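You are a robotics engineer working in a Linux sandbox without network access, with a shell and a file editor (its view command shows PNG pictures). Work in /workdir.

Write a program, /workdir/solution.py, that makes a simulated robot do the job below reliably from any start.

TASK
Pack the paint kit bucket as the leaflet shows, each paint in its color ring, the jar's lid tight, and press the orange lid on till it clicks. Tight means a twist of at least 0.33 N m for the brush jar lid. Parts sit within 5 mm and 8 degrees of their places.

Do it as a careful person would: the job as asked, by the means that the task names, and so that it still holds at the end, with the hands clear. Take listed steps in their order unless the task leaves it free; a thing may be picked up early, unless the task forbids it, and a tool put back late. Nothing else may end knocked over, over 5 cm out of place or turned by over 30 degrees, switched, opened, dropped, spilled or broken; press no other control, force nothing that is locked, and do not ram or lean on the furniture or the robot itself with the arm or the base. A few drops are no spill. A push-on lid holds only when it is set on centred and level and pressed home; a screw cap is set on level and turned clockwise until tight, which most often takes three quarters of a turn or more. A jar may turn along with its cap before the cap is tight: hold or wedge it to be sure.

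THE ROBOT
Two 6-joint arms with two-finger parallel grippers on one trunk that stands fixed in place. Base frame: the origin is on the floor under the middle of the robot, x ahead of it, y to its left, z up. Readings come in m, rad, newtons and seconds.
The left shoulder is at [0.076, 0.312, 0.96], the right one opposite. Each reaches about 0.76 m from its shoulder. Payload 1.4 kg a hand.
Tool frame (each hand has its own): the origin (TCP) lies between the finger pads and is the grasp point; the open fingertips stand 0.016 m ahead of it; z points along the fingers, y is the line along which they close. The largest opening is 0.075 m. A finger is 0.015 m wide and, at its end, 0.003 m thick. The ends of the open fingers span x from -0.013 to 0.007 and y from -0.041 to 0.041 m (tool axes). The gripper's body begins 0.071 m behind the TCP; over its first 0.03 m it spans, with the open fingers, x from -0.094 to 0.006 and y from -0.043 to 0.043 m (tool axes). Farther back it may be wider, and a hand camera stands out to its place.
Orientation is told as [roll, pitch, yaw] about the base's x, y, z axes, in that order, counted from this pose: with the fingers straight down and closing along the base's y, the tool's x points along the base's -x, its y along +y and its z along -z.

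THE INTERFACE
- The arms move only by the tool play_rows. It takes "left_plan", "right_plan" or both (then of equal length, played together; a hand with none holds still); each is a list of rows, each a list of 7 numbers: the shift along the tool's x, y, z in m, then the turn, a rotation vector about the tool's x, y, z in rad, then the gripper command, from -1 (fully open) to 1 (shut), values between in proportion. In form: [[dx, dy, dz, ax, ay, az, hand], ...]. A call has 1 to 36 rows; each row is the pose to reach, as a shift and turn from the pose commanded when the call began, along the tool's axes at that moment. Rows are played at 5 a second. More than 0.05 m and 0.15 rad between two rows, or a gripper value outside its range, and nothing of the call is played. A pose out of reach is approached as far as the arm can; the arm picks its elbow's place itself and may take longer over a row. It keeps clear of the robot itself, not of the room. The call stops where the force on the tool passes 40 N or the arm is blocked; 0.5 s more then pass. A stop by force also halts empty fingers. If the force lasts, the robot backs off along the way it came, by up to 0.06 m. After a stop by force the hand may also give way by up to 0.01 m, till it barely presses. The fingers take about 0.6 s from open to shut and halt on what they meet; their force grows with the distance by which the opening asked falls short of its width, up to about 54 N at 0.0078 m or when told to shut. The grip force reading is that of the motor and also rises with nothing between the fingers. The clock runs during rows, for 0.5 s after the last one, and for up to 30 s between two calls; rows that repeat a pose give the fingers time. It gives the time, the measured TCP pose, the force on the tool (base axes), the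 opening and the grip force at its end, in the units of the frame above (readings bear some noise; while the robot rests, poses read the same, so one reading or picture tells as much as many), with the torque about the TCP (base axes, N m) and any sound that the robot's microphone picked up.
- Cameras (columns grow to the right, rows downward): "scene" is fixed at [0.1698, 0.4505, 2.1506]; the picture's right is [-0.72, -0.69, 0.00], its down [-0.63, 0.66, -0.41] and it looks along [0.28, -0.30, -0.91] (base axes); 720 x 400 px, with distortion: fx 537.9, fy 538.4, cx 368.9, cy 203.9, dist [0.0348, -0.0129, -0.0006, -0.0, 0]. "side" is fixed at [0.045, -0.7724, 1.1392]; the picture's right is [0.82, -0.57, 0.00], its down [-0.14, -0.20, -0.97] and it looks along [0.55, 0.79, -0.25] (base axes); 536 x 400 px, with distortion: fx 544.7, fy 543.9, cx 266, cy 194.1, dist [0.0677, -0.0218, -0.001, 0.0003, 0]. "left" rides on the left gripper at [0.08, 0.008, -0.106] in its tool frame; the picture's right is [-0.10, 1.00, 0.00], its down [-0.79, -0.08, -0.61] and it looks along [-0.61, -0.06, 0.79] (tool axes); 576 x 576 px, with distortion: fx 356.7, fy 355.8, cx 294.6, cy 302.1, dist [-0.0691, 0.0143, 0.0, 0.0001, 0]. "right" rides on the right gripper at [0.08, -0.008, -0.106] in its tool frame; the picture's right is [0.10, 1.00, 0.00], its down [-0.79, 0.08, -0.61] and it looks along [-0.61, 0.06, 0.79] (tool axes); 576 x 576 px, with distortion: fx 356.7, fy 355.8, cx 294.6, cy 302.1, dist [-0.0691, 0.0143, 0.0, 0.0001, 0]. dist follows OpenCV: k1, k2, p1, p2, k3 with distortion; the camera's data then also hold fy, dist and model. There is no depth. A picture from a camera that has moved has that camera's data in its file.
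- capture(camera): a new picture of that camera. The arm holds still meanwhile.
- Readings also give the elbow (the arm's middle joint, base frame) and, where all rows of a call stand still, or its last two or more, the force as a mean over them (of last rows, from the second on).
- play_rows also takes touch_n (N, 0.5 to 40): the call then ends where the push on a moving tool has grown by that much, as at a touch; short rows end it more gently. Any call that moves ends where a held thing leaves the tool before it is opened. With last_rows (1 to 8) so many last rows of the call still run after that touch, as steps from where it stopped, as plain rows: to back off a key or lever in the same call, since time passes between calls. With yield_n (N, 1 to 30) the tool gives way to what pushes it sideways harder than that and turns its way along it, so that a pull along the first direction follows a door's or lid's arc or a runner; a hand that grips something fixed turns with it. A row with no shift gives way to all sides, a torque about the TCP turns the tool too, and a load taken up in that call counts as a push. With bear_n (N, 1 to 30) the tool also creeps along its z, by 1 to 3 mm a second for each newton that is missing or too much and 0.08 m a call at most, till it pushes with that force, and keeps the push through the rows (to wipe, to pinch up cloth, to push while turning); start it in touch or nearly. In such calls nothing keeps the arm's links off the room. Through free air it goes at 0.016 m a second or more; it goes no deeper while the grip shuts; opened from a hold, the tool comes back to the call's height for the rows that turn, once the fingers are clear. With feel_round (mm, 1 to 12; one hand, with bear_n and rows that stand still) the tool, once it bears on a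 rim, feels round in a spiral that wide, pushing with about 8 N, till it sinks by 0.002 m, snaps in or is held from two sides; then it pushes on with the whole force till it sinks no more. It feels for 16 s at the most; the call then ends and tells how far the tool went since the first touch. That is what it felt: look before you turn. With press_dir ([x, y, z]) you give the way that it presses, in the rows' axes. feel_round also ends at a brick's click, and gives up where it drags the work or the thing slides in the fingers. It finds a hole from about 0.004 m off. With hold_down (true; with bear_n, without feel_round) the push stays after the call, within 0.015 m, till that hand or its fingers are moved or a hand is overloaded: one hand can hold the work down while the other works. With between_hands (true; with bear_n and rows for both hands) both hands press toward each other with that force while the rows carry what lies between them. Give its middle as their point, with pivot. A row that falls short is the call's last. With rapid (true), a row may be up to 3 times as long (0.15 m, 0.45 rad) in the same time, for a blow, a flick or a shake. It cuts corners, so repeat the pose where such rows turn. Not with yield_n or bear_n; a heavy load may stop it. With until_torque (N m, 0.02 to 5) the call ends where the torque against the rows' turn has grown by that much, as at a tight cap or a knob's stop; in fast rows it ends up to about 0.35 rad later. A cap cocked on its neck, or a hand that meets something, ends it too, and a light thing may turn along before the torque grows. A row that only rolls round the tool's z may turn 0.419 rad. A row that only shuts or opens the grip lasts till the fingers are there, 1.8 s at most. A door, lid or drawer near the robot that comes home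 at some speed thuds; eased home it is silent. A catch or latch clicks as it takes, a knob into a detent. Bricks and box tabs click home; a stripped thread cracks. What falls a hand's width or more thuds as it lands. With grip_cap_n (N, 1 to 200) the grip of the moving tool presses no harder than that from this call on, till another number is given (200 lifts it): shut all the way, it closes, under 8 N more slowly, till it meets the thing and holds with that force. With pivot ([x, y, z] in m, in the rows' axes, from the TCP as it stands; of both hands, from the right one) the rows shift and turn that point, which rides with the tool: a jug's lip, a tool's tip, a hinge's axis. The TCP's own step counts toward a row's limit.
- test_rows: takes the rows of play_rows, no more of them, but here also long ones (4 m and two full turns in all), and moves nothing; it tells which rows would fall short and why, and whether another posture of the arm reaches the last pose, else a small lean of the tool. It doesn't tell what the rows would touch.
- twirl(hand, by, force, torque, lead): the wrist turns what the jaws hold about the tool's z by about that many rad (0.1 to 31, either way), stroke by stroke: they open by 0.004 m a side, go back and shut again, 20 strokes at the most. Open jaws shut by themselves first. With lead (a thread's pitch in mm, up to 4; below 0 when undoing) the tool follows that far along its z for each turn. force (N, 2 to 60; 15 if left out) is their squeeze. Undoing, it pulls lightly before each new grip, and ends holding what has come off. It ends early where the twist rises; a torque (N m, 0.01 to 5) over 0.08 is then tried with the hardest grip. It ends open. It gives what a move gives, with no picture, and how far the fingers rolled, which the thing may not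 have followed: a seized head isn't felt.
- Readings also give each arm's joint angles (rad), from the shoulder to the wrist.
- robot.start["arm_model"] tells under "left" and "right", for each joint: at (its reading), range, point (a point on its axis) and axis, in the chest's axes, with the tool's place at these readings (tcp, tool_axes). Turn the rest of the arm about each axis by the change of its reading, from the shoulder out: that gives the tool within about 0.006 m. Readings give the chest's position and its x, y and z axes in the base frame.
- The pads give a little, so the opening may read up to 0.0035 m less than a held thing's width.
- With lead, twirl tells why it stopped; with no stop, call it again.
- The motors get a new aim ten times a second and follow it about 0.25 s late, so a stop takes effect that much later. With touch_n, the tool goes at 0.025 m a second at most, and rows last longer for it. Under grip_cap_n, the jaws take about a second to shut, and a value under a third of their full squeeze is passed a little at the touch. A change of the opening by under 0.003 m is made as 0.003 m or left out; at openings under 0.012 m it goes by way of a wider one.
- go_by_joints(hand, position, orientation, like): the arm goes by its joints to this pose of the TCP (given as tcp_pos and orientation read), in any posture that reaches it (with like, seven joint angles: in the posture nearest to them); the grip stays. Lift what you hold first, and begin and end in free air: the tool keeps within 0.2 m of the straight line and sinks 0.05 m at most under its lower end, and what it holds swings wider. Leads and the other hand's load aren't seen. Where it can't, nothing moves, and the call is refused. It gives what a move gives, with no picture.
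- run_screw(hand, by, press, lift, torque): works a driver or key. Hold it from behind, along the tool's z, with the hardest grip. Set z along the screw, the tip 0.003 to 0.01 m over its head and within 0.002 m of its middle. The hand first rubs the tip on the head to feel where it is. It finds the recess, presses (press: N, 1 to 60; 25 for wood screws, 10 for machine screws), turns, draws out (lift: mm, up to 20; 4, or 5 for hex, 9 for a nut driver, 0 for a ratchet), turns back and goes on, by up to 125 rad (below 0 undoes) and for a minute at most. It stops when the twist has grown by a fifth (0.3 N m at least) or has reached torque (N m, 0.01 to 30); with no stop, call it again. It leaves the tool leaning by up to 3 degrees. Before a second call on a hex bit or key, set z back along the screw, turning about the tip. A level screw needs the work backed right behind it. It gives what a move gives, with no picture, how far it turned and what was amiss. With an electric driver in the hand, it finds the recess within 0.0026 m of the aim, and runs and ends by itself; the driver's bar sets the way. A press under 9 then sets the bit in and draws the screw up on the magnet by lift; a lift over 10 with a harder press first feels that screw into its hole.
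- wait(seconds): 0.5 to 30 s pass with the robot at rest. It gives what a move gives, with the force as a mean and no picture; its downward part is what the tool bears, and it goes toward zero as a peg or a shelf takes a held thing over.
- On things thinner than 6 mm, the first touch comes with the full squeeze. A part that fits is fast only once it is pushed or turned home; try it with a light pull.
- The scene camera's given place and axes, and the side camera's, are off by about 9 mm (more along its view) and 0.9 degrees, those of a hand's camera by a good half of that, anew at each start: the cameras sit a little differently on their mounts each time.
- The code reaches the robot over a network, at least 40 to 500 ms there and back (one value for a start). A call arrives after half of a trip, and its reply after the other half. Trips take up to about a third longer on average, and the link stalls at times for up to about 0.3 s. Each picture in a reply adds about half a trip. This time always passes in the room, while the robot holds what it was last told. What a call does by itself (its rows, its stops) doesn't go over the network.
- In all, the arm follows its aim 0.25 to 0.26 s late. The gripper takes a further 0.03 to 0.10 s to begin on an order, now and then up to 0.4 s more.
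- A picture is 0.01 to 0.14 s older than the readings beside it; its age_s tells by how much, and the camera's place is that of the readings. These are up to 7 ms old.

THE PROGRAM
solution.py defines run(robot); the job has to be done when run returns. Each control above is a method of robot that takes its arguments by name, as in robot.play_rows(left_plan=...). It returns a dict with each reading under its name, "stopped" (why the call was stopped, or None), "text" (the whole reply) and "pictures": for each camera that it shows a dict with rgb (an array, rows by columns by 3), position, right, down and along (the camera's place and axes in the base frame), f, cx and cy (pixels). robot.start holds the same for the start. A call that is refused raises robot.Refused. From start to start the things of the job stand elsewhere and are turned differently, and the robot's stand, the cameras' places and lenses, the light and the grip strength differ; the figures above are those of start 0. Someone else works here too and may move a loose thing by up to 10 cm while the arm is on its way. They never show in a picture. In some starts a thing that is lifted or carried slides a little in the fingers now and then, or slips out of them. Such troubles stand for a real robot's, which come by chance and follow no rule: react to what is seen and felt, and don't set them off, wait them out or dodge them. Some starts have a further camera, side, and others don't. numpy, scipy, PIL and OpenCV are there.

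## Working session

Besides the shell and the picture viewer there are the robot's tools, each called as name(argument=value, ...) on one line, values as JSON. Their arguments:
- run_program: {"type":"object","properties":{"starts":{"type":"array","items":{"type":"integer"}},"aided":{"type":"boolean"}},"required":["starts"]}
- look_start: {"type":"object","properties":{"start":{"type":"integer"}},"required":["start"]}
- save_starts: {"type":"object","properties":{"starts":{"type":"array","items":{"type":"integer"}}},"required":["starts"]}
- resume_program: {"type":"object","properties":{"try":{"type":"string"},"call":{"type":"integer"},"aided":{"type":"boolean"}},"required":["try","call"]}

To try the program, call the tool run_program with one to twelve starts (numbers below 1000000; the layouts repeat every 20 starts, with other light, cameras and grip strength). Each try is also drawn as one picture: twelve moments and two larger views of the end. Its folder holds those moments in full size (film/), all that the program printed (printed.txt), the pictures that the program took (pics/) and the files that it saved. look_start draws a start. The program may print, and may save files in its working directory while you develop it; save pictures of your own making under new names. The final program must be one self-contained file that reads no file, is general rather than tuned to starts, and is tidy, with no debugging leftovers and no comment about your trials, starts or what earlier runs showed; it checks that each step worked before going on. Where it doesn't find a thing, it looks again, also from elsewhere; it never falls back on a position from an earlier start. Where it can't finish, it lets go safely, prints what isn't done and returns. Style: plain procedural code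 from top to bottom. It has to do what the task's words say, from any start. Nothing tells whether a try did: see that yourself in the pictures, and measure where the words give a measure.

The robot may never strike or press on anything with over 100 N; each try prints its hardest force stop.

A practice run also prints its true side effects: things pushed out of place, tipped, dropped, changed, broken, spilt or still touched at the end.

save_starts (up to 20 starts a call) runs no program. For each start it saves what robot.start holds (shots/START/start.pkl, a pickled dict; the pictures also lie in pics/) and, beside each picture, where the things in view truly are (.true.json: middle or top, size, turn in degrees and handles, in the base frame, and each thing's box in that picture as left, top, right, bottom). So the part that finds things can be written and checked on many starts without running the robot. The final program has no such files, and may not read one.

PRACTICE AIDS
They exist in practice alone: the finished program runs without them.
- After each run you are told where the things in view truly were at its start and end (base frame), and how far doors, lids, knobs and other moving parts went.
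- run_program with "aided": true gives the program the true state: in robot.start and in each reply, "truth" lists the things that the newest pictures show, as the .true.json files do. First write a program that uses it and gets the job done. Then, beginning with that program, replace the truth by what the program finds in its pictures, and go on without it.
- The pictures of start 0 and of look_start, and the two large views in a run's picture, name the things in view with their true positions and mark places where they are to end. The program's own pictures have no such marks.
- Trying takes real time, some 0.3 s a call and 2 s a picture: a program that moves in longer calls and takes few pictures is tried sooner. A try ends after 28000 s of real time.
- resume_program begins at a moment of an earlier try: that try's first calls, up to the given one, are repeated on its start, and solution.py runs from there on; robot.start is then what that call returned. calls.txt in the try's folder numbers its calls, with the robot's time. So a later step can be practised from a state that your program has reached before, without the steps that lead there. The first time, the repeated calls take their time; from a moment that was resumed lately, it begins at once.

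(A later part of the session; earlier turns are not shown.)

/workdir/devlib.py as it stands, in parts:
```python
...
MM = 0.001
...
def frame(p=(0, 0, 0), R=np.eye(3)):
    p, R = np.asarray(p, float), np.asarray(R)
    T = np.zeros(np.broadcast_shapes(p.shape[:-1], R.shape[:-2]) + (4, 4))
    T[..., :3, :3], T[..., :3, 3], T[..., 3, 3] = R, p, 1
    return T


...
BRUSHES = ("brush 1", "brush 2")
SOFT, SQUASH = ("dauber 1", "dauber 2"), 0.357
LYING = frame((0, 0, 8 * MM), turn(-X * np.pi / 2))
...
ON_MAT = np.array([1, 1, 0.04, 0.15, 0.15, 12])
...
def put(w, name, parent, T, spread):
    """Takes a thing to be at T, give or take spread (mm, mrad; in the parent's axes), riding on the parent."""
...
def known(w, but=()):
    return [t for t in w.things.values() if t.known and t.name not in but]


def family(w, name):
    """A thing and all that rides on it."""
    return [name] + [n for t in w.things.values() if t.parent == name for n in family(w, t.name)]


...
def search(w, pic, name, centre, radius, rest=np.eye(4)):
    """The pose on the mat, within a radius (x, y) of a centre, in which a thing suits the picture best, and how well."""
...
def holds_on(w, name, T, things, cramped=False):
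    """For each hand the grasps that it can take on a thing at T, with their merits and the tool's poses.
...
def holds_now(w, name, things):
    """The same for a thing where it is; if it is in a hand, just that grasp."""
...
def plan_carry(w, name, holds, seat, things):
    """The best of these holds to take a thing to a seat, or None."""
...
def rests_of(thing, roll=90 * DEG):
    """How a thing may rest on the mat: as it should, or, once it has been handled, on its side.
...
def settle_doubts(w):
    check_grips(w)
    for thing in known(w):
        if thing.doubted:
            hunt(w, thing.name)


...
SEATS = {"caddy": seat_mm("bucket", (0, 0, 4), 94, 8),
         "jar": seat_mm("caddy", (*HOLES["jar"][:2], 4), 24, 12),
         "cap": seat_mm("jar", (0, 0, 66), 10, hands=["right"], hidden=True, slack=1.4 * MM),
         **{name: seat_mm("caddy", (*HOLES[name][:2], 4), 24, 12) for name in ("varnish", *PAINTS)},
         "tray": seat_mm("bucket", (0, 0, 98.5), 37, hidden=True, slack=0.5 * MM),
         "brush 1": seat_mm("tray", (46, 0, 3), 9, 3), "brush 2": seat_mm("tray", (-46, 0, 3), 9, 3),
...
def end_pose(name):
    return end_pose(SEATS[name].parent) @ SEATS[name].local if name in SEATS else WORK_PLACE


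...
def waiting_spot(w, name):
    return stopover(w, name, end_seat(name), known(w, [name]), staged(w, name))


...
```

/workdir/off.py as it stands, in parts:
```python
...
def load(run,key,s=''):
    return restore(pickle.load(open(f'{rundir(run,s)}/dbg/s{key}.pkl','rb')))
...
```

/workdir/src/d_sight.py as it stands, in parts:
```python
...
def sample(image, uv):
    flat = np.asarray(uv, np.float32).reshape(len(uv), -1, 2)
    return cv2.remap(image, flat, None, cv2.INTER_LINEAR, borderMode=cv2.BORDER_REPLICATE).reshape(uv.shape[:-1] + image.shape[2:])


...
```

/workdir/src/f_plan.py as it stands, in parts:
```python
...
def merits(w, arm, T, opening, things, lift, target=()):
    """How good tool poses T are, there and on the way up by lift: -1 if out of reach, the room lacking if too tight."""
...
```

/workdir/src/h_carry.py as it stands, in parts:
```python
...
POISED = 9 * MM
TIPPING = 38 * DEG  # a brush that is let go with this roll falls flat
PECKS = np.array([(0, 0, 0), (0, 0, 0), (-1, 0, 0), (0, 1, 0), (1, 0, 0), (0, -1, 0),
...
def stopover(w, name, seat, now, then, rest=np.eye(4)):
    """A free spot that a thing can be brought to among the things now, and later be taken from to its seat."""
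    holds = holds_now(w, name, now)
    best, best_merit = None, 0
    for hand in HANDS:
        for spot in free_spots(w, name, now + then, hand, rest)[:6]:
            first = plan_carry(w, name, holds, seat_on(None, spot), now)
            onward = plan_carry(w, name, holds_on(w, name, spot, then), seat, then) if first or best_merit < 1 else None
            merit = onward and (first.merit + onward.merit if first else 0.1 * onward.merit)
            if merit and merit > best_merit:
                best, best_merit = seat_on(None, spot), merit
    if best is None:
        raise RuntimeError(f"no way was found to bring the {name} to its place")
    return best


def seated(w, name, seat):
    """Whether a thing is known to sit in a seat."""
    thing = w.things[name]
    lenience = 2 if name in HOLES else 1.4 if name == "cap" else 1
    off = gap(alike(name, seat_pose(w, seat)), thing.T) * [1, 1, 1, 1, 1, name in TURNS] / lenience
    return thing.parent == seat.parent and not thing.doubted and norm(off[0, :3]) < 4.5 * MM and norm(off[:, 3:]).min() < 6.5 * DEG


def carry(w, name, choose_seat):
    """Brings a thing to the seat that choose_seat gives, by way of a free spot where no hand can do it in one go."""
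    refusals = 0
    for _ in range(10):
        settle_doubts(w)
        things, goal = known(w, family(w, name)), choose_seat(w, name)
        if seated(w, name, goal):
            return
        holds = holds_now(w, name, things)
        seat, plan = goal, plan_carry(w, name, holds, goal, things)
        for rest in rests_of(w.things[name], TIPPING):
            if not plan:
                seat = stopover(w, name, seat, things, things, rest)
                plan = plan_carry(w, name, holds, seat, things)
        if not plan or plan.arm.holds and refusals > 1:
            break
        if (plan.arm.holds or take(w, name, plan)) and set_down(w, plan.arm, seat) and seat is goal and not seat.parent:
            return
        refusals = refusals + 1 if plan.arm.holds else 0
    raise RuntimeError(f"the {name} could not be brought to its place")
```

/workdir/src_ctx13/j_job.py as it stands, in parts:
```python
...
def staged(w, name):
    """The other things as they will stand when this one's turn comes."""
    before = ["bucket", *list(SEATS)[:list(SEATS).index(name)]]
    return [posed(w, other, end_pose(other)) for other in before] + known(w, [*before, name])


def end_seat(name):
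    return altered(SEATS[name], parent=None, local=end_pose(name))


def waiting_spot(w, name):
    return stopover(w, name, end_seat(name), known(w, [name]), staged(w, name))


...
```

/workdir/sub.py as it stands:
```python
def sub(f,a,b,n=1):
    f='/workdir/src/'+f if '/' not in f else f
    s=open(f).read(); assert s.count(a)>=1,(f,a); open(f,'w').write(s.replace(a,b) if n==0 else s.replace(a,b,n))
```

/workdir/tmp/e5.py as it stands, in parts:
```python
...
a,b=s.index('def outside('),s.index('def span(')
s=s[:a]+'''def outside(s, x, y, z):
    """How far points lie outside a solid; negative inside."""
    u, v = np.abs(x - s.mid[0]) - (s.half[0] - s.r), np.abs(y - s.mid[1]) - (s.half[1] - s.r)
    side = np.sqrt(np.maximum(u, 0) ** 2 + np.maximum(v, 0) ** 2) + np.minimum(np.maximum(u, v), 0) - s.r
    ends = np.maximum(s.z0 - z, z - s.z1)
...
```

View /workdir/tmp/b.png

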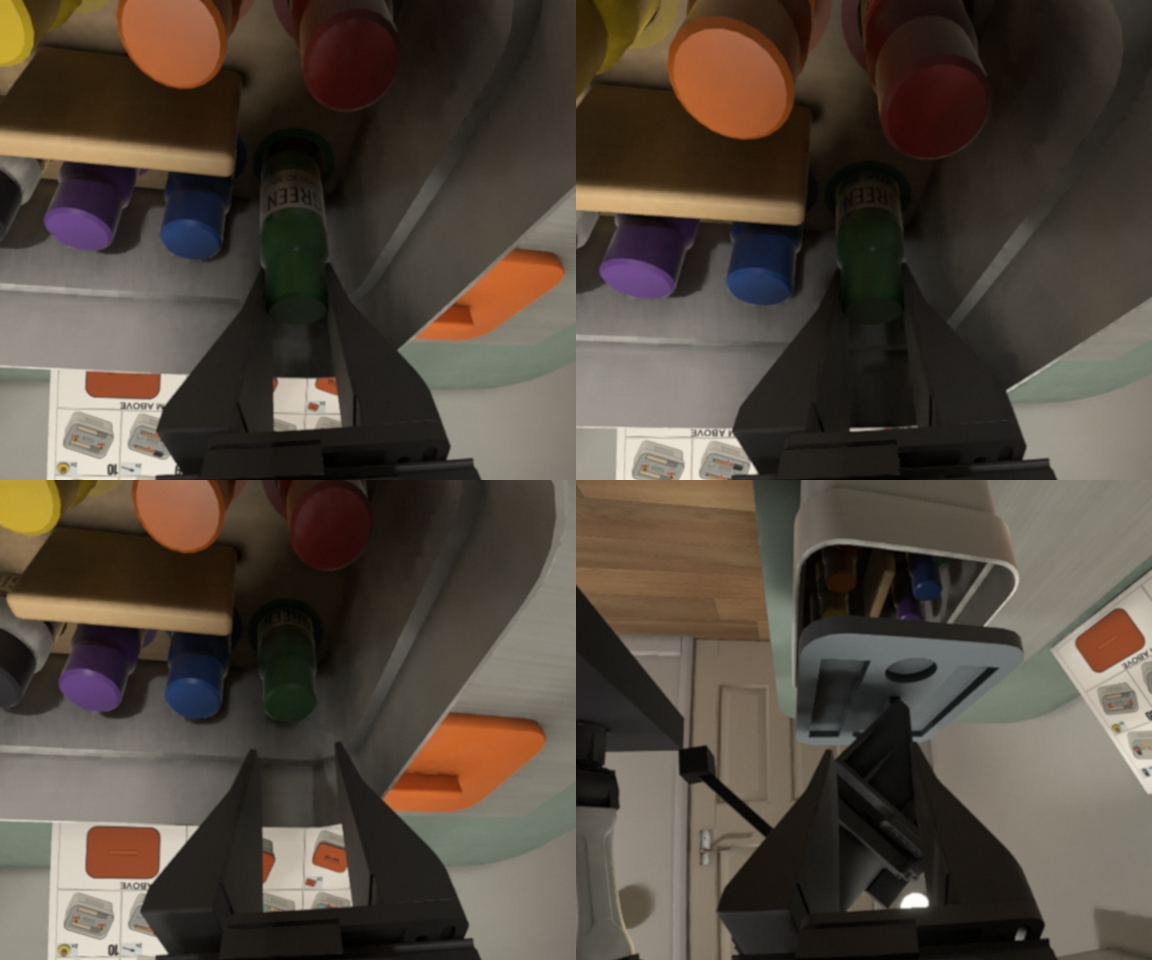

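```bash
cd /workdir; cp -r src src_ctx14; python - <<'E'
from sub import sub
sub('src/h_carry.py','''    """A free spot that a thing can be brought to among the things now, and later be taken from to its seat."""
''','''    """A free spot that a thing can be brought to among the things now, and later be taken from to its seat.

    Failing that, it is one that takes a further stopover before it, or else after it, when other spots will be free.
    """
''')
sub('src/h_carry.py','''            onward = plan_carry(w, name, holds_on(w, name, spot, then), seat, then) if first or best_merit < 1 else None
            merit = onward and (first.merit + onward.merit if first else 0.1 * onward.merit)
            if merit and merit > best_merit:
''','''            later = holds_on(w, name, spot, then) if first or best_merit < 1 else []
            onward, merit = plan_carry(w, name, later, seat, then), 0
            if onward:
                merit = first.merit + onward.merit if first else 0.1 * onward.merit
            elif first and then is not now:
                merit = 1e-4 * first.merit * sum(len(hold.merit) for hold in later if hold.arm.name in seat.hands)
            if merit > best_merit:
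''')
E
cat > tmp/x.py <<'E'
from off import *
w=load(57,2,'66')
s=waiting_spot(w,'cap'); print(s.local[:3,3]*1e3)
put(w,'cap',None,s.local,ON_MAT)
for n in ('dauber 1','dauber 2'):
    s=waiting_spot(w,n); print(n,s.local[:3,3]*1e3); put(w,n,None,s.local,ON_MAT)
for n in ('bucket','caddy','jar'): put(w,n,SEATS[n].parent if n in SEATS else None,end_pose(n),ON_MAT)
th=known(w,['cap']); print(plan_carry(w,'cap',holds_now(w,'cap',th),SEATS['cap'],th))
s=stopover(w,'cap',SEATS['cap'],th,th); print(s.local[:3,3]*1e3, plan_carry(w,'cap',holds_now(w,'cap',th),s,th).merit)
E
./r tmp/x.py; ls runs/056_start57/pics | grep png | sort -n | tail -60 | tr '\n' ' '
```

```text
[ 591.7 -422.2    0. ]
dauber 1 [420.6 130.7   0. ]
dauber 2 [ 419.  -181.3    0. ]
None
[ 478.3 -301.6    0. ] 5.531647013580482
711_right.png 715_right.png 717_right.png 721_right.png 725_right.png 728_right.png 734_right.png 738_right.png 741_right.png 745_right.png 749_left.png 752_left.png 758_left.png 761_left.png 762_left.png 770_right.png 771_right.png 775_left.png 778_left.png 784_right.png 785_right.png 789_left.png 794_left.png 797_left.png 802_left.png 806_right.png 807_right.png 811_left.png 812_left.png 815_left.png 818_left.png 819_left.png 827_left.png 832_left.png 835_left.png 837_left.png 841_left.png 846_right.png 849_right.png 853_right.png 860_right.png 863_right.png 865_right.png 867_right.png 871_right.png 874_left.png 882_left.png 886_left.png 889_left.png 894_left.png 904_left.png 905_right.png 908_left.png 909_right.png 913_left.png 914_right.png 917_left.png 918_right.png 920_left.png 929_left.png 
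```

```bash
cd /workdir; python - <<'E'
import cv2,numpy as np
d='runs/056_start57/pics/'
N='749_left 752_left 758_left 761_left 762_left 770_right 771_right 775_left 778_left 784_right 785_right 789_left 794_left 797_left 802_left 806_right 807_right 811_left 812_left 815_left 818_left 819_left 827_left 832_left'.split()
ims=[]
for n in N:
    im=cv2.resize(cv2.imread(d+n+'.png')[:480],None,fx=.5,fy=.5,interpolation=cv2.INTER_AREA); cv2.putText(im,n,(4,16),0,.5,(0,255,255),1); ims.append(im)
cv2.imwrite('tmp/b.png',np.vstack([np.hstack(ims[i:i+6]) for i in range(0,24,6)]))
E
```

```text
(no output)
```

View /workdir/tmp/b.png

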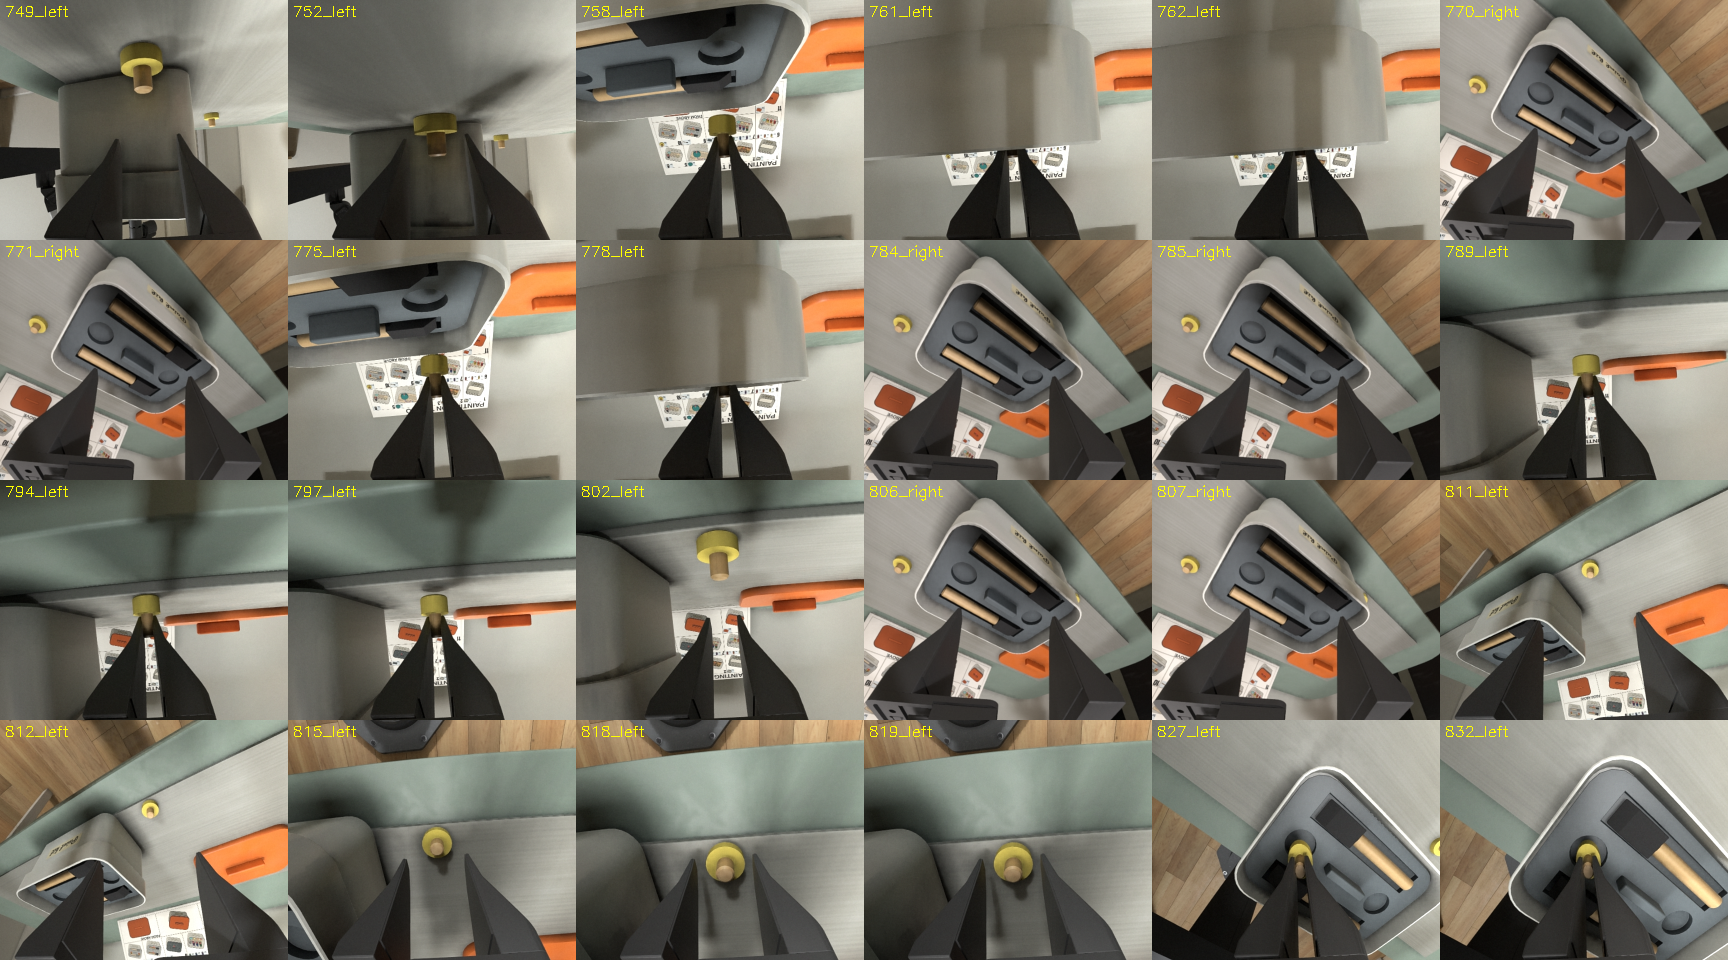

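```bash
cd /workdir; cat runs/05[0-2]_*/dbg/log.txt | grep "\] take .* at " | python -c "
import sys,re,collections
d=collections.defaultdict(list)
for l in sys.stdin:
    m=re.search(r'take (.*) at .* merit (\S+) lean (\S+)',l); d[m[1]].append((float(m[2]),int(m[3])))
for k,v in d.items(): print(k,len(v),sorted(v)[:9])
"
```

```text
brush 1 55 [(2.8, 22), (2.9, 22), (3.1, 22), (3.2, 20), (3.2, 20), (3.2, 22), (3.3, 20), (3.4, 30), (3.5, 15)]
brush 2 57 [(3.9, 22), (4.0, 8), (4.0, 8), (4.0, 8), (4.0, 8), (4.0, 8), (4.0, 8), (4.0, 8), (4.0, 8)]
cap 54 [(3.2, 10), (3.3, 10), (3.3, 10), (3.4, 30), (3.5, 10), (3.5, 10), (3.5, 10), (3.6, 10), (3.7, 10)]
dauber 1 46 [(5.3, 22), (5.3, 30), (5.3, 30), (5.3, 30), (5.3, 30), (5.3, 30), (5.4, 10), (5.4, 10), (5.4, 20)]
dauber 2 46 [(5.3, 30), (5.4, 20), (5.4, 20), (5.4, 20), (5.4, 22), (5.4, 22), (5.4, 22), (5.4, 22), (5.5, 10)]
bucket 24 [(5.2, 37), (5.2, 37), (5.2, 37), (5.2, 37), (5.2, 37), (5.2, 37), (5.2, 37), (5.2, 37), (5.2, 37)]
caddy 27 [(5.2, 22), (5.2, 30), (5.3, 30), (5.3, 30), (5.3, 30), (5.3, 30), (5.3, 30), (5.3, 30), (5.3, 30)]
jar 25 [(3.7, 45), (4.0, 45), (4.1, 45), (4.1, 45), (4.2, 37), (4.2, 37), (4.2, 45), (4.2, 45), (4.3, 45)]
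varnish 24 [(4.0, 52), (4.2, 37), (4.2, 37), (4.2, 45), (4.3, 37), (4.3, 45), (4.4, 37), (4.4, 37), (4.5, 37)]
yellow 25 [(4.3, 22), (4.3, 22), (4.4, 20), (4.5, 22), (4.5, 22), (4.6, 22), (4.6, 22), (4.6, 22), (4.6, 22)]
orange 24 [(4.7, 22), (4.8, 0), (4.8, 22), (4.8, 22), (4.8, 22), (4.8, 22), (4.8, 22), (4.8, 22), (4.8, 22)]
red 24 [(3.4, 0), (3.5, 0), (3.5, 0), (3.5, 0), (3.5, 0), (3.5, 0), (3.5, 0), (3.5, 0), (3.5, 0)]
purple 26 [(3.1, 37), (3.2, 37), (3.3, 30), (3.3, 30), (3.3, 30), (3.3, 30), (3.4, 30), (3.4, 30), (3.4, 30)]
blue 29 [(3.6, 22), (4.0, 22), (4.2, 22), (4.2, 22), (4.2, 22), (4.2, 22), (4.2, 52), (4.3, 22), (4.3, 22)]
green 52 [(4.3, 22), (4.4, 22), (4.4, 22), (4.4, 22), (4.5, 22), (4.5, 22), (4.5, 22), (4.5, 22), (4.5, 22)]
tray 26 [(4.8, 37), (4.8, 37), (4.8, 45), (4.8, 45), (4.8, 45), (4.9, 37), (4.9, 37), (4.9, 37), (4.9, 37)]
lid 23 [(5.0, 37), (5.1, 37), (5.1, 37), (5.2, 30), (5.2, 37), (5.2, 37), (5.2, 37), (5.2, 37), (5.2, 37)]
```

```bash
cd /workdir; python - <<'E'
from sub import sub
sub('src/h_carry.py','''    if best is None:
        raise RuntimeError(f"no way was found to bring the {name} to its place")
    return best
''','''    return best


def next_leg(w, name, goal, good_enough):
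    """The seat that a thing is to go to next, and the plan for that: its goal if a good plan leads there, else a stopover."""
    things = known(w, family(w, name))
    holds = holds_now(w, name, things)
    seat, direct = goal, plan_carry(w, name, holds, goal, things)
    if not direct or direct.merit < good_enough:
        for rest in rests_of(w.things[name], TIPPING)[:1 if direct else None]:
            seat = seat and stopover(w, name, seat, things, things, rest)
            plan = seat and plan_carry(w, name, holds, seat, things)
            if plan:
                return seat, plan
    return goal, direct
''')
sub('src/h_carry.py','''    for _ in range(10):
        settle_doubts(w)
        things, goal = known(w, family(w, name)), choose_seat(w, name)
        if seated(w, name, goal):
            return
        holds = holds_now(w, name, things)
        seat, plan = goal, plan_carry(w, name, holds, goal, things)
        for rest in rests_of(w.things[name], TIPPING):
            if not plan:
                seat = stopover(w, name, seat, things, things, rest)
                plan = plan_carry(w, name, holds, seat, things)
''','''    for attempt in range(10):
        settle_doubts(w)
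        goal = choose_seat(w, name)
        if seated(w, name, goal):
            return
        seat, plan = next_leg(w, name, goal, GOOD_PLAN if attempt == 0 else 0)
''')
sub('src/h_carry.py','''TIPPING = 38''','''GOOD_PLAN = 2.6
TIPPING = 38''')
sub('src/j_job.py','''    return stopover(w, name, end_seat(name), known(w, [name]), staged(w, name))
''','''    spot = stopover(w, name, end_seat(name), known(w, [name]), staged(w, name))
    if spot is None:
        raise RuntimeError(f"no free spot was found for the {name}")
    return spot
''')
E
awk 'length>132{print FILENAME":"FNR": "$0}' src/[a-y]*.py; grep -n "class Record\|^Record\|Record =" -A3 src/a_geom.py; grep -n "stopover" src/*.py
```

```text
src/d_sight.py:7:                  for xs, half, zs in (((-90, 10), 62, (-70, -100)), ((-90, 10), 45, (-100, -260)), ((0, 100), 28, (-90, -150)))]) * MM
src/d_sight.py:159:     score = peak * np.maximum(like, 0.7 * shaded) * size ** 2 / (size ** 2 + wanted ** 2) * (sample(pic.clear, line[:, 1:-1]) > 0.99)
src/f_plan.py:106:     merit = np.concatenate([merits(w, arm, part[None] @ grasps[:, None], widths[:, None] + seat.spare, things, seat.entry - dz + 0.008)
src/h_carry.py:243:def stopover(w, name, seat, now, then, rest=np.eye(4)):
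src/h_carry.py:246:    Failing that, it is one that takes a further stopover before it, or else after it, when other spots will be free.
src/h_carry.py:265:    """The seat that a thing is to go to next, and the plan for that: its goal if a good plan leads there, else a stopover."""
src/h_carry.py:271:            seat = seat and stopover(w, name, seat, things, things, rest)
src/j_job.py:33:    spot = stopover(w, name, end_seat(name), known(w, [name]), staged(w, name))
```

```bash
cd /workdir; cat src/e_move.py
```

```text
# ---------------------------------------------------------------- moving the arms

SHOULDER = np.eye(6)[1]
RUN_UPS = np.array(np.meshgrid([1, -1], [0], *[[1, -1]] * 4)).reshape(6, -1).T


def heed(w, reply):
    """Takes in the readings of a reply."""
    w.reply = reply
    w.clicks += any(line.startswith("heard") and ("snap" in line or "click" in line) for line in reply["text"].splitlines())
    for hand, arm in w.arms.items():
        q = solve(arm, tool_reading(reply, hand), np.array(reply[hand + "_joint angles"])[JOINTS])[0][0]
        keep, shake = np.exp(-norm(q - arm.q) / 0.6), arm.slots[2]
        w.x[shake] *= keep
        w.P[shake, :] *= keep
        w.P[:, shake] *= keep
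        loosen(w, shake, SHAKE * np.sqrt(1 - keep ** 2))
        arm.way = np.clip(arm.way + (q - arm.q) / 0.003, -1, 1)
        arm.q, arm.opening = q, reply[hand + "_opening"]
    refresh(w, w.x)


def rows_for(arm, aims):
    steps = inv(chain(arm, arm.aim)[0]) @ chain(arm, np.array(aims))[0]
    return np.c_[steps[:, :3, 3], rotvec(steps), np.full(len(steps), arm.grip)].tolist()


def play(w, arm, aims, **options):
    """Plays joint aims as rows. Returns whether all of them were played."""
    reply = w.robot.play_rows(**{arm.name + "_plan": rows_for(arm, aims)}, **options)
    heed(w, reply)
    whole = not reply["stopped"] and "out of reach" not in reply["text"]
    arm.aim, arm.strain = (aims[-1], arm.strain) if whole else (arm.q + arm.side * PLAY, np.zeros(6))
    for each in w.arms.values() if "now the measured one" in reply["text"] else ():
        each.aim, each.side, each.strain = each.q, np.zeros(6), np.zeros(6)
    return whole


def strain_for(arm, q, push):
    """How far the aim has to lie beyond the soft joints for the tool to push down with this force."""
    T, points, axes = chain(arm, q)
    return np.cross(axes, T[:3, 3] - points) @ (-push * Z) / STIFFNESS


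def travel(w, arm, path, pace=1.0, rest=2, push=0.0):
    """Goes through a list of joint readings. The aim runs ahead of each moving joint by the play that friction gives it."""
    corners, q, moved = [arm.aim], arm.q, 0
    arm.side = np.where(SHOULDER, np.clip((arm.aim - arm.q - arm.strain) / PLAY, -1, 1), arm.side)
    for target in path:
        step = np.where(np.abs(target - q) > 7e-4, target - q, 0)
        side, strain = np.sign(step), strain_for(arm, target, push)
        corners.append(corners[-1] + (side - arm.side) * PLAY)
        corners.append(corners[-1] + step + strain - arm.strain)
        q, arm.side, arm.strain, moved = q + step, side, strain, moved + np.abs(step)
    line = np.concatenate([[corners[0]], *[between(a, b, 8) for a, b in zip(corners, corners[1:])]])
    T = chain(arm, line)[0]
    strides = gap(T[:-1], T[1:])
    effort = np.maximum(norm(strides[:, :3]) / 0.04, norm(strides[:, 3:]) / 0.12)
    slack = np.arange(len(effort)) // 8 % 2 == 0
    clock = np.r_[0, np.cumsum(effort / np.where(slack, 1, pace) + 1e-9)]
    ticks = np.r_[between(0, clock[-1] - min(0.35, 0.3 * clock[-1]), int(np.ceil(clock[-1]))), [clock[-1]] * rest, clock[-1]]
    aims = np.clip(np.stack([np.interp(ticks, clock, column) for column in line.T], 1), *(arm.limits + [-0.08, -0.02]).T)
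    whole = all(play(w, arm, aims[k:k + 36]) for k in range(0, len(aims), 36))
    if whole:
        arm.way = np.where((moved > 0.02) & (arm.side != 0), arm.side, arm.way)
        refresh(w, w.x)
    return whole


def ease(w, arm):
    """Lets the aim sink back to where the arm is, so that it neither bears nor presses."""
    arm.side, arm.strain = np.zeros((2, 6))
    play(w, arm, between(arm.aim, arm.q, 1 + int(np.abs(arm.aim - arm.q).sum() / 0.06)))


def set_fingers(w, arm, opening):
    arm.grip = float(np.clip(1 - opening / 0.0375, -1, 1))
    play(w, arm, [arm.aim] * 3)


def miss_of(arm, T, point):
    """The shift of a point of the tool, and the turn, that are missing to the pose T."""
    return np.r_[apply(T, point) - apply(arm.T, point), rotvec(T @ inv(arm.T))]


def off_line(miss, slant):
    """How bad a miss is for a tool that is going to come down along a slant."""
    return norm((miss - miss[2] * np.multiply(slant, [1, 1, 0, 1, 1, 1])) * [1, 1, 0.22, 0.035, 0.035, 0.035])


def home_in(w, arm, T, point=np.zeros(3), within=MM, slant=0):
    """Brings the tool to a nearby pose by the readings, caring most for one of its points. Returns the miss there.

    The joints stick on short moves, so the tool comes down on the pose with a run-up in each joint but the stiffest.
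    """
    for _ in range(3):
        miss = miss_of(arm, T, point)
        if off_line(miss, slant) < within:
            break
        tool, points, axes = chain(arm, arm.q)
        J = np.c_[np.cross(axes, apply(tool, point) - points), 0.08 * axes] * np.abs(RUN_UPS[:1].T)
        steer = np.linalg.solve(J @ J.T + 0.008 ** 2 * np.eye(6), J * [1, 1, 1, 0.08, 0.08, 0.08])
        target, sinking = arm.q + steer @ miss, -0.012 * steer[:, 2]
        if norm(miss * [1, 1, 0.7, 0.3, 0.3, 0.3]) > 0.009:
            target, margin = (a[0] for a in reach(w, arm, T, arm.q))
            if margin < 0.02:
                break
        runs = np.where(np.abs(sinking) > 0.015, sinking, 0.015 * RUN_UPS)
        run = runs[(norm((runs - sinking) @ J[:, :3]) + 0.5 * MM * (np.sign(runs) != arm.side).sum(1)).argmin()]
        target = target - np.abs(RUN_UPS[0]) * (np.sign(run) - arm.way) * w.x[arm.joint_slot[12:]]
        travel(w, arm, [target - run, target], 0.15)
    return miss_of(arm, T, point)


# ---------------------------------------------------------------- keeping clear

def gripper(arm, opening):
    """Points on the hand in its tool frame, each with the room that it needs."""
    ribs = np.array([[(6.5, 0, 15), (7.5, 0, -15), (8, 1, -31), (8, 2, -55), (8, 3, -70)],
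                     [(6.5, 2.5, 15), (8, 7, -15), (8, 13, -31), (8.5, 22, -55), (8.5, 24, -70)],
                     [(-6, 0, 15), (-29, 0, -15), (-45, 1, -31), (-94, 3, -54), (-94, 3, -70)],
                     [(-6, 2.5, 15), (-29, 5, -15), (-45, 10, -31), (-94, 20, -54), (-94, 20, -70)]]) * MM
    faces = np.concatenate(between(ribs[:2], ribs[2:], 4)[:3])
    finger = np.concatenate([between(a, b, int(norm(b - a) / pitch) + 1) for lines, pitch in ((ribs, 4 * MM), (faces, 12 * MM))
                             for line in lines for a, b in zip(line, line[1:])] + [ribs[:, 0]])
    corners = np.array([(6, 45, -71), (-94, 45, -71), (-94, -45, -71), (6, -45, -71), (6, 45, -71)]) * MM
    body = np.concatenate([between(a, b, 14) for a, b in zip(corners, corners[1:])] + [between(corners[0], corners[2], 6)])
    balls = np.r_[between((-44 * MM, 0, -0.08), (-44 * MM, 0, -0.26), 6), between((0, 0, -0.14), arm.given_mount[:3, 3], 5)]
    P = np.concatenate([*on_fingers(finger, opening), body, balls])
    needs = np.r_[np.where(P[:-11, 2] > 8 * MM, -4, 0), [38] * 6, [8] * 4, 18] * MM
    return P, needs


def clearance(arm, T, opening, things, load=None, far=0.012):
    """The least room that the hand, with the points of a load, has among things at each of the poses T, up to far."""
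    P, needs = gripper(arm, opening)
    floor = 0.15 * np.clip(-P[:, 2], 0, 0.08)
    if load is not None:
        P, needs, floor = np.r_[P, load], np.pad(needs, (0, len(load))), np.pad(floor, (0, len(load)))
    P = apply(T, P)
    standing, bulky = [t for t in things if t.name != "mat"], needs > 0
    space = np.empty(P.shape[:-1])
    space[..., bulky], space[..., ~bulky] = room(standing, P[..., bulky, :], 0.065), room(standing, P[..., ~bulky, :], far)
    for mat in (t for t in things if t.name == "mat"):
        space = np.minimum(space, P[..., 2] - ground(mat, P) - floor)
    return (space - needs).min(-1, initial=far)


def tip_point(w, arm):
    """The point of the tool that matters most: the foot of what it holds, else the grasp point."""
    return apply(inv(arm.T), w.things[arm.holds].T[:3, 3]) if arm.holds else np.zeros(3)


def column(w, arm, T, lifts, near):
    """Joint readings for the pose T raised by each lift, leaning forward no more than the arm needs; None where it can't."""
    pivot = apply(T, tip_point(w, arm))
    across = np.cross(unit(np.r_[pivot[:2] - arm.points[0, :2], 0]), Z)
    leans = frame(pivot) @ spin(across, np.arange(0, 42, 3) * DEG) @ frame(-pivot) @ T
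    q, margin = reach(w, arm, np.stack([raised(leans, dz) for dz in lifts]), near)
    good = margin.reshape(len(lifts), -1) > 0.05
    return [row[fine.argmax()] if fine.any() else None for row, fine in zip(q.reshape(len(lifts), -1, 6), good)]


def droop(thing):
    """How far an end of a held thing may sink if it swivels in the fingers. The bucket is carried low all the same."""
    return 0.25 * thing.high[1] * (thing.name != "bucket")


def load_of(w, arm):
    """Points of what a hand holds, in its tool frame: as it hangs, and as it may droop."""
    thing = w.things[arm.holds]
    return apply(inv(arm.T) @ raised(thing.T, np.array([0, -droop(thing)])), thing.skin[::3]).reshape(-1, 3)


def go_over(w, arm, T):
    """Takes the tool up, across and down to the pose T, as low as is safe. Returns whether it got there."""
    goal, arm.watches = column(w, arm, T, [0], None)[0], False
    if goal is None:
        return False
    things, load = known(w, family(w, arm.name)), load_of(w, arm) if arm.holds else None
    heights = np.arange(min(arm.T[2, 3], T[2, 3]), 0.34, 0.02)
    up = column(w, arm, arm.T, np.maximum(heights - arm.T[2, 3], 0), arm.q)
    down = column(w, arm, T, np.maximum(heights - T[2, 3], 0), goal)
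    ways = [k for k in range(len(heights)) if up[k] is not None and down[k] is not None]
    if not ways:
        return False
    opening = arm.opening if arm.holds else max(arm.opening, 0.0375 * (1 - arm.grip))
    rooms = [clearance(arm, true_tool(w, arm, between(up[k], down[k], 24)), opening, things, load, 0.025).min() for k in ways]
    top = ways[np.argmax(np.array(rooms) - 1e-5 * np.arange(len(ways)))]
    pace = 0.7 if arm.holds else 1.0
    rising = [up[k] for k in ways if k <= top and heights[k] > arm.T[2, 3] + 5 * MM]
    sinking = [down[k] for k in ways[::-1] if k < top and heights[k] > T[2, 3] + 5 * MM] + [goal]
    if rising and not travel(w, arm, rising, pace, rest=0):
        return False
    if heights[top] < T[2, 3] + 5 * MM:
        return travel(w, arm, [goal], pace)
    return travel(w, arm, [down[top]], pace, rest=0) and travel(w, arm, sinking, 0.6 * pace)


def pointing(position, bearing, lean):
    """The tool's pose at a position, its fingers leaning from straight down toward a bearing."""
    return frame(position) @ spin(Z, bearing) @ spin(-Y, lean) @ DOWN


def park(w, arm):
    """Takes an arm out of the way, to its own side."""
    side = np.sign(arm.points[0, 1])
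    T = pointing(np.r_[arm.points[0, :2] + [0.21, 0.19 * side], 0.25], 0.5 * side, 0)
    if norm(arm.T[:3, 3] - T[:3, 3]) > 0.07:
        go_over(w, arm, T)


def other_arm(w, arm):
    return next(other for other in w.arms.values() if other is not arm)


def make_way(w, arm):
    park(w, other_arm(w, arm))
```

```bash
cd /workdir; sed -n 3,9p src/d_sight.py; sed -n 152,162p src/d_sight.py; sed -n 103,108p src/f_plan.py
```

```text
FINGER = np.array([(-42.5, 1.3, -31.1), (-16.5, -0.2, -0.9), (-4.2, -0.1, 13.4), (5.8, 0, 13.7),
                   (7.3, 2.2, 13.3), (8, 6.6, -15), (8.7, 20.8, -50.9)]) * MM
FINGER_ROOT = np.array([(-66, 2, -57), (8.7, 24, -58), (8.7, 26, -72), (8.7, 2, -72), (-66, 2, -72)]) * MM
BODY = np.array([[(x, y, z) for x in xs for y in (-half, half) for z in zs]
                 for xs, half, zs in (((-90, 10), 62, (-70, -100)), ((-90, 10), 45, (-100, -260)), ((0, 100), 28, (-90, -150)))]) * MM


    rgb = sum(sample(pic.image, line + k * n[:, None, ::-1] * [-1, 1]) for k in (-1.5, 0, 1.5)) / 3
    tones = tone(rgb)
    seen, raw = tones[:, 2:] - tones[:, :-2], norm(rgb[:, 2:] - rgb[:, :-2])
    size = norm(seen)
    like, shaded = (np.clip(((unit(seen) * unit(step * sign)[:, None]).sum(-1) - 0.3) / 0.6, 0, 1) for sign in (1, [-1, 1, 1]))
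    peak = np.pad((raw[:, 1:-1] >= raw[:, :-2]) & (raw[:, 1:-1] > raw[:, 2:]), ((0, 0), (1, 1)))
    wanted = np.clip(0.3 * norm(step), 0.04, 0.25)[:, None]
    score = peak * np.maximum(like, 0.7 * shaded) * size ** 2 / (size ** 2 + wanted ** 2) * (sample(pic.clear, line[:, 1:-1]) > 0.99)
    i = np.clip((score * np.exp(-0.5 * (s[1:-1] / (0.8 * width)) ** 2)).argmax(1), 1, raw.shape[1] - 2)
    k = np.arange(len(uv))
    a, b, c = raw[k, i - 1], raw[k, i], raw[k, i + 1]
    """For each grasp its best merit at a seat, and the thing's pose, turn and drop for that."""
    turns, drops = alike(name, np.eye(4)), np.linspace(0, seat.drop, 3 if seat.drop else 1)
    poses = np.concatenate([raised(seat_pose(w, seat) @ turns, dz) for dz in drops])
    merit = np.concatenate([merits(w, arm, part[None] @ grasps[:, None], widths[:, None] + seat.spare, things, seat.entry - dz + 0.008)
                            for part, dz in zip(np.split(poses, len(drops)), drops)], 1)
    poised = raised(seat_pose(w, seat), seat.entry + 5 * MM)
```

```bash
cd /workdir; python - <<'E'
from sub import sub
sub('src/d_sight.py','''                 for xs, half, zs in (((-90, 10), 62, (-70, -100)), ((-90, 10), 45, (-100, -260)), ((0, 100), 28, (-90, -150)))]) * MM''','''                 for xs, half, zs in (((-90, 10), 62, (-70, -100)), ((-90, 10), 45, (-100, -260)),
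                                      ((0, 100), 28, (-90, -150)))]) * MM''')
sub('src/d_sight.py','''    score = peak * np.maximum(like, 0.7 * shaded) * size ** 2 / (size ** 2 + wanted ** 2) * (sample(pic.clear, line[:, 1:-1]) > 0.99)''','''    unhidden = sample(pic.clear, line[:, 1:-1]) > 0.99
    score = peak * unhidden * np.maximum(like, 0.7 * shaded) * size ** 2 / (size ** 2 + wanted ** 2)''')
sub('src/f_plan.py','''    merit = np.concatenate([merits(w, arm, part[None] @ grasps[:, None], widths[:, None] + seat.spare, things, seat.entry - dz + 0.008)
''','''    openings = widths[:, None] + seat.spare
    merit = np.concatenate([merits(w, arm, part[None] @ grasps[:, None], openings, things, seat.entry - dz + 0.008)
''')
E
cat > tmp/x.py <<'E'
from off import *
w=load(57,2,'66')
s=waiting_spot(w,'cap'); print(s.local[:3,3]*1e3)
seat,plan=next_leg(w,'cap',s,GOOD_PLAN); print(seat is s, plan.merit)
put(w,'cap',None,s.local,ON_MAT)
for n in ('dauber 1','dauber 2'):
    s=waiting_spot(w,n); print(n,s.local[:3,3]*1e3); put(w,n,None,s.local,ON_MAT)
for n in ('bucket','caddy','jar'): put(w,n,SEATS[n].parent if n in SEATS else None,end_pose(n),ON_MAT)
seat,plan=next_leg(w,'cap',SEATS['cap'],GOOD_PLAN); print(seat.local[:3,3]*1e3, plan.merit)
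w=load(52,27,'45')
for dy in (0,-0.01,-0.02,-0.025):
    t=w.things['dauber 1']; T0=t.T if dy==0 else T0
    put(w,'dauber 1',None,frame((0,dy,0))@T0,ON_MAT)
    th=known(w,['dauber 1']); p=plan_carry(w,'dauber 1',holds_now(w,'dauber 1',th),SEATS['dauber 1'],th)
    seat,plan=next_leg(w,'dauber 1',SEATS['dauber 1'],GOOD_PLAN); print(t.T[:2,3]*1e3,w.things['bucket'].T[:2,3]*1e3,p and p.merit,seat.parent,seat.local[:3,3]*1e3, plan and plan.merit)
E
./r tmp/x.py; cat sm; python build.py dev VERB=1
```

```text
[ 591.7 -422.2    0. ]
True 5.156401224401701
dauber 1 [420.6 130.7   0. ]
dauber 2 [ 419.  -181.3    0. ]
[ 478.3 -301.6    0. ] 5.531647013580482
[422.4 130.5] [464.4 -21.3] 5.42982856900013 tray [ 0. 66.  3.] 5.42982856900013
[422.4 120.5] [464.4 -21.3] 5.175243296236373 tray [ 0. 66.  3.] 5.175243296236373
[422.4 110.5] [464.4 -21.3] 4.009793523905862 tray [ 0. 66.  3.] 4.009793523905862
[422.4 105.5] [464.4 -21.3] 3.8757055467695514 tray [ 0. 66.  3.] 3.8757055467695514
#!/bin/bash
# sm run [start]: compact summary of a log
for d in /workdir/runs/$(printf %03d $1)_start${2:-*}; do echo "#### $d"; python3 - $d/dbg/log.txt <<'P'
import sys,re
o=''
for l in open(sys.argv[1]):
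    m=re.match(r'\[(\d+)\] +(.*)',l)
    if not m: continue
    c,t=m.groups()
    if t.startswith('== STEP'):
        p=t.split()
        if o.endswith('] '): o=o[:o.rfind('\n')]
        o+=f"\n{p[2]} {' '.join(p[4:-2])} [{c}] "
    elif t.startswith('take') and ' at ' in t: p=t.split(); o+=f"{p[-7][0].upper()}{p[-3]}/{p[-1]} "
    elif t=='take -> False': o+=f'TAKE-FAIL[{c}] '
    elif t=='set_down -> False': o+=f'SET-FAIL[{c}] '
    elif t.startswith('lower'): o+='x' if 'False' in t else 'v '
    elif t.startswith('set ') and 'None' in t: o+='->('+' '.join(x.split('.')[0] for x in re.findall(r'-?[\d.]+',t[t.index('['):])[:2])+') '
    elif t.startswith('hunt') and '->' not in t: o+=t+' '
    elif t.startswith('feel'): o+='f'
    elif t.startswith(('screw_on','regrip','lift_jar','tighten','draw_near')): o+=t.replace(' -> ',':').replace(':True','').replace(':None','')+' '
    elif t.startswith('!'): o+='{'+t[2:90]+'} ' if 'feel_round' not in t else ''
    elif t.startswith(('END','NOTE')): o+=t+' '
    elif t.startswith(('Trace','~')) : o+='ERR '
print(o); L=open(sys.argv[1]).read().split('\n'); print(*[l for l in L if 'Error' in l][-1:])
P
done
```

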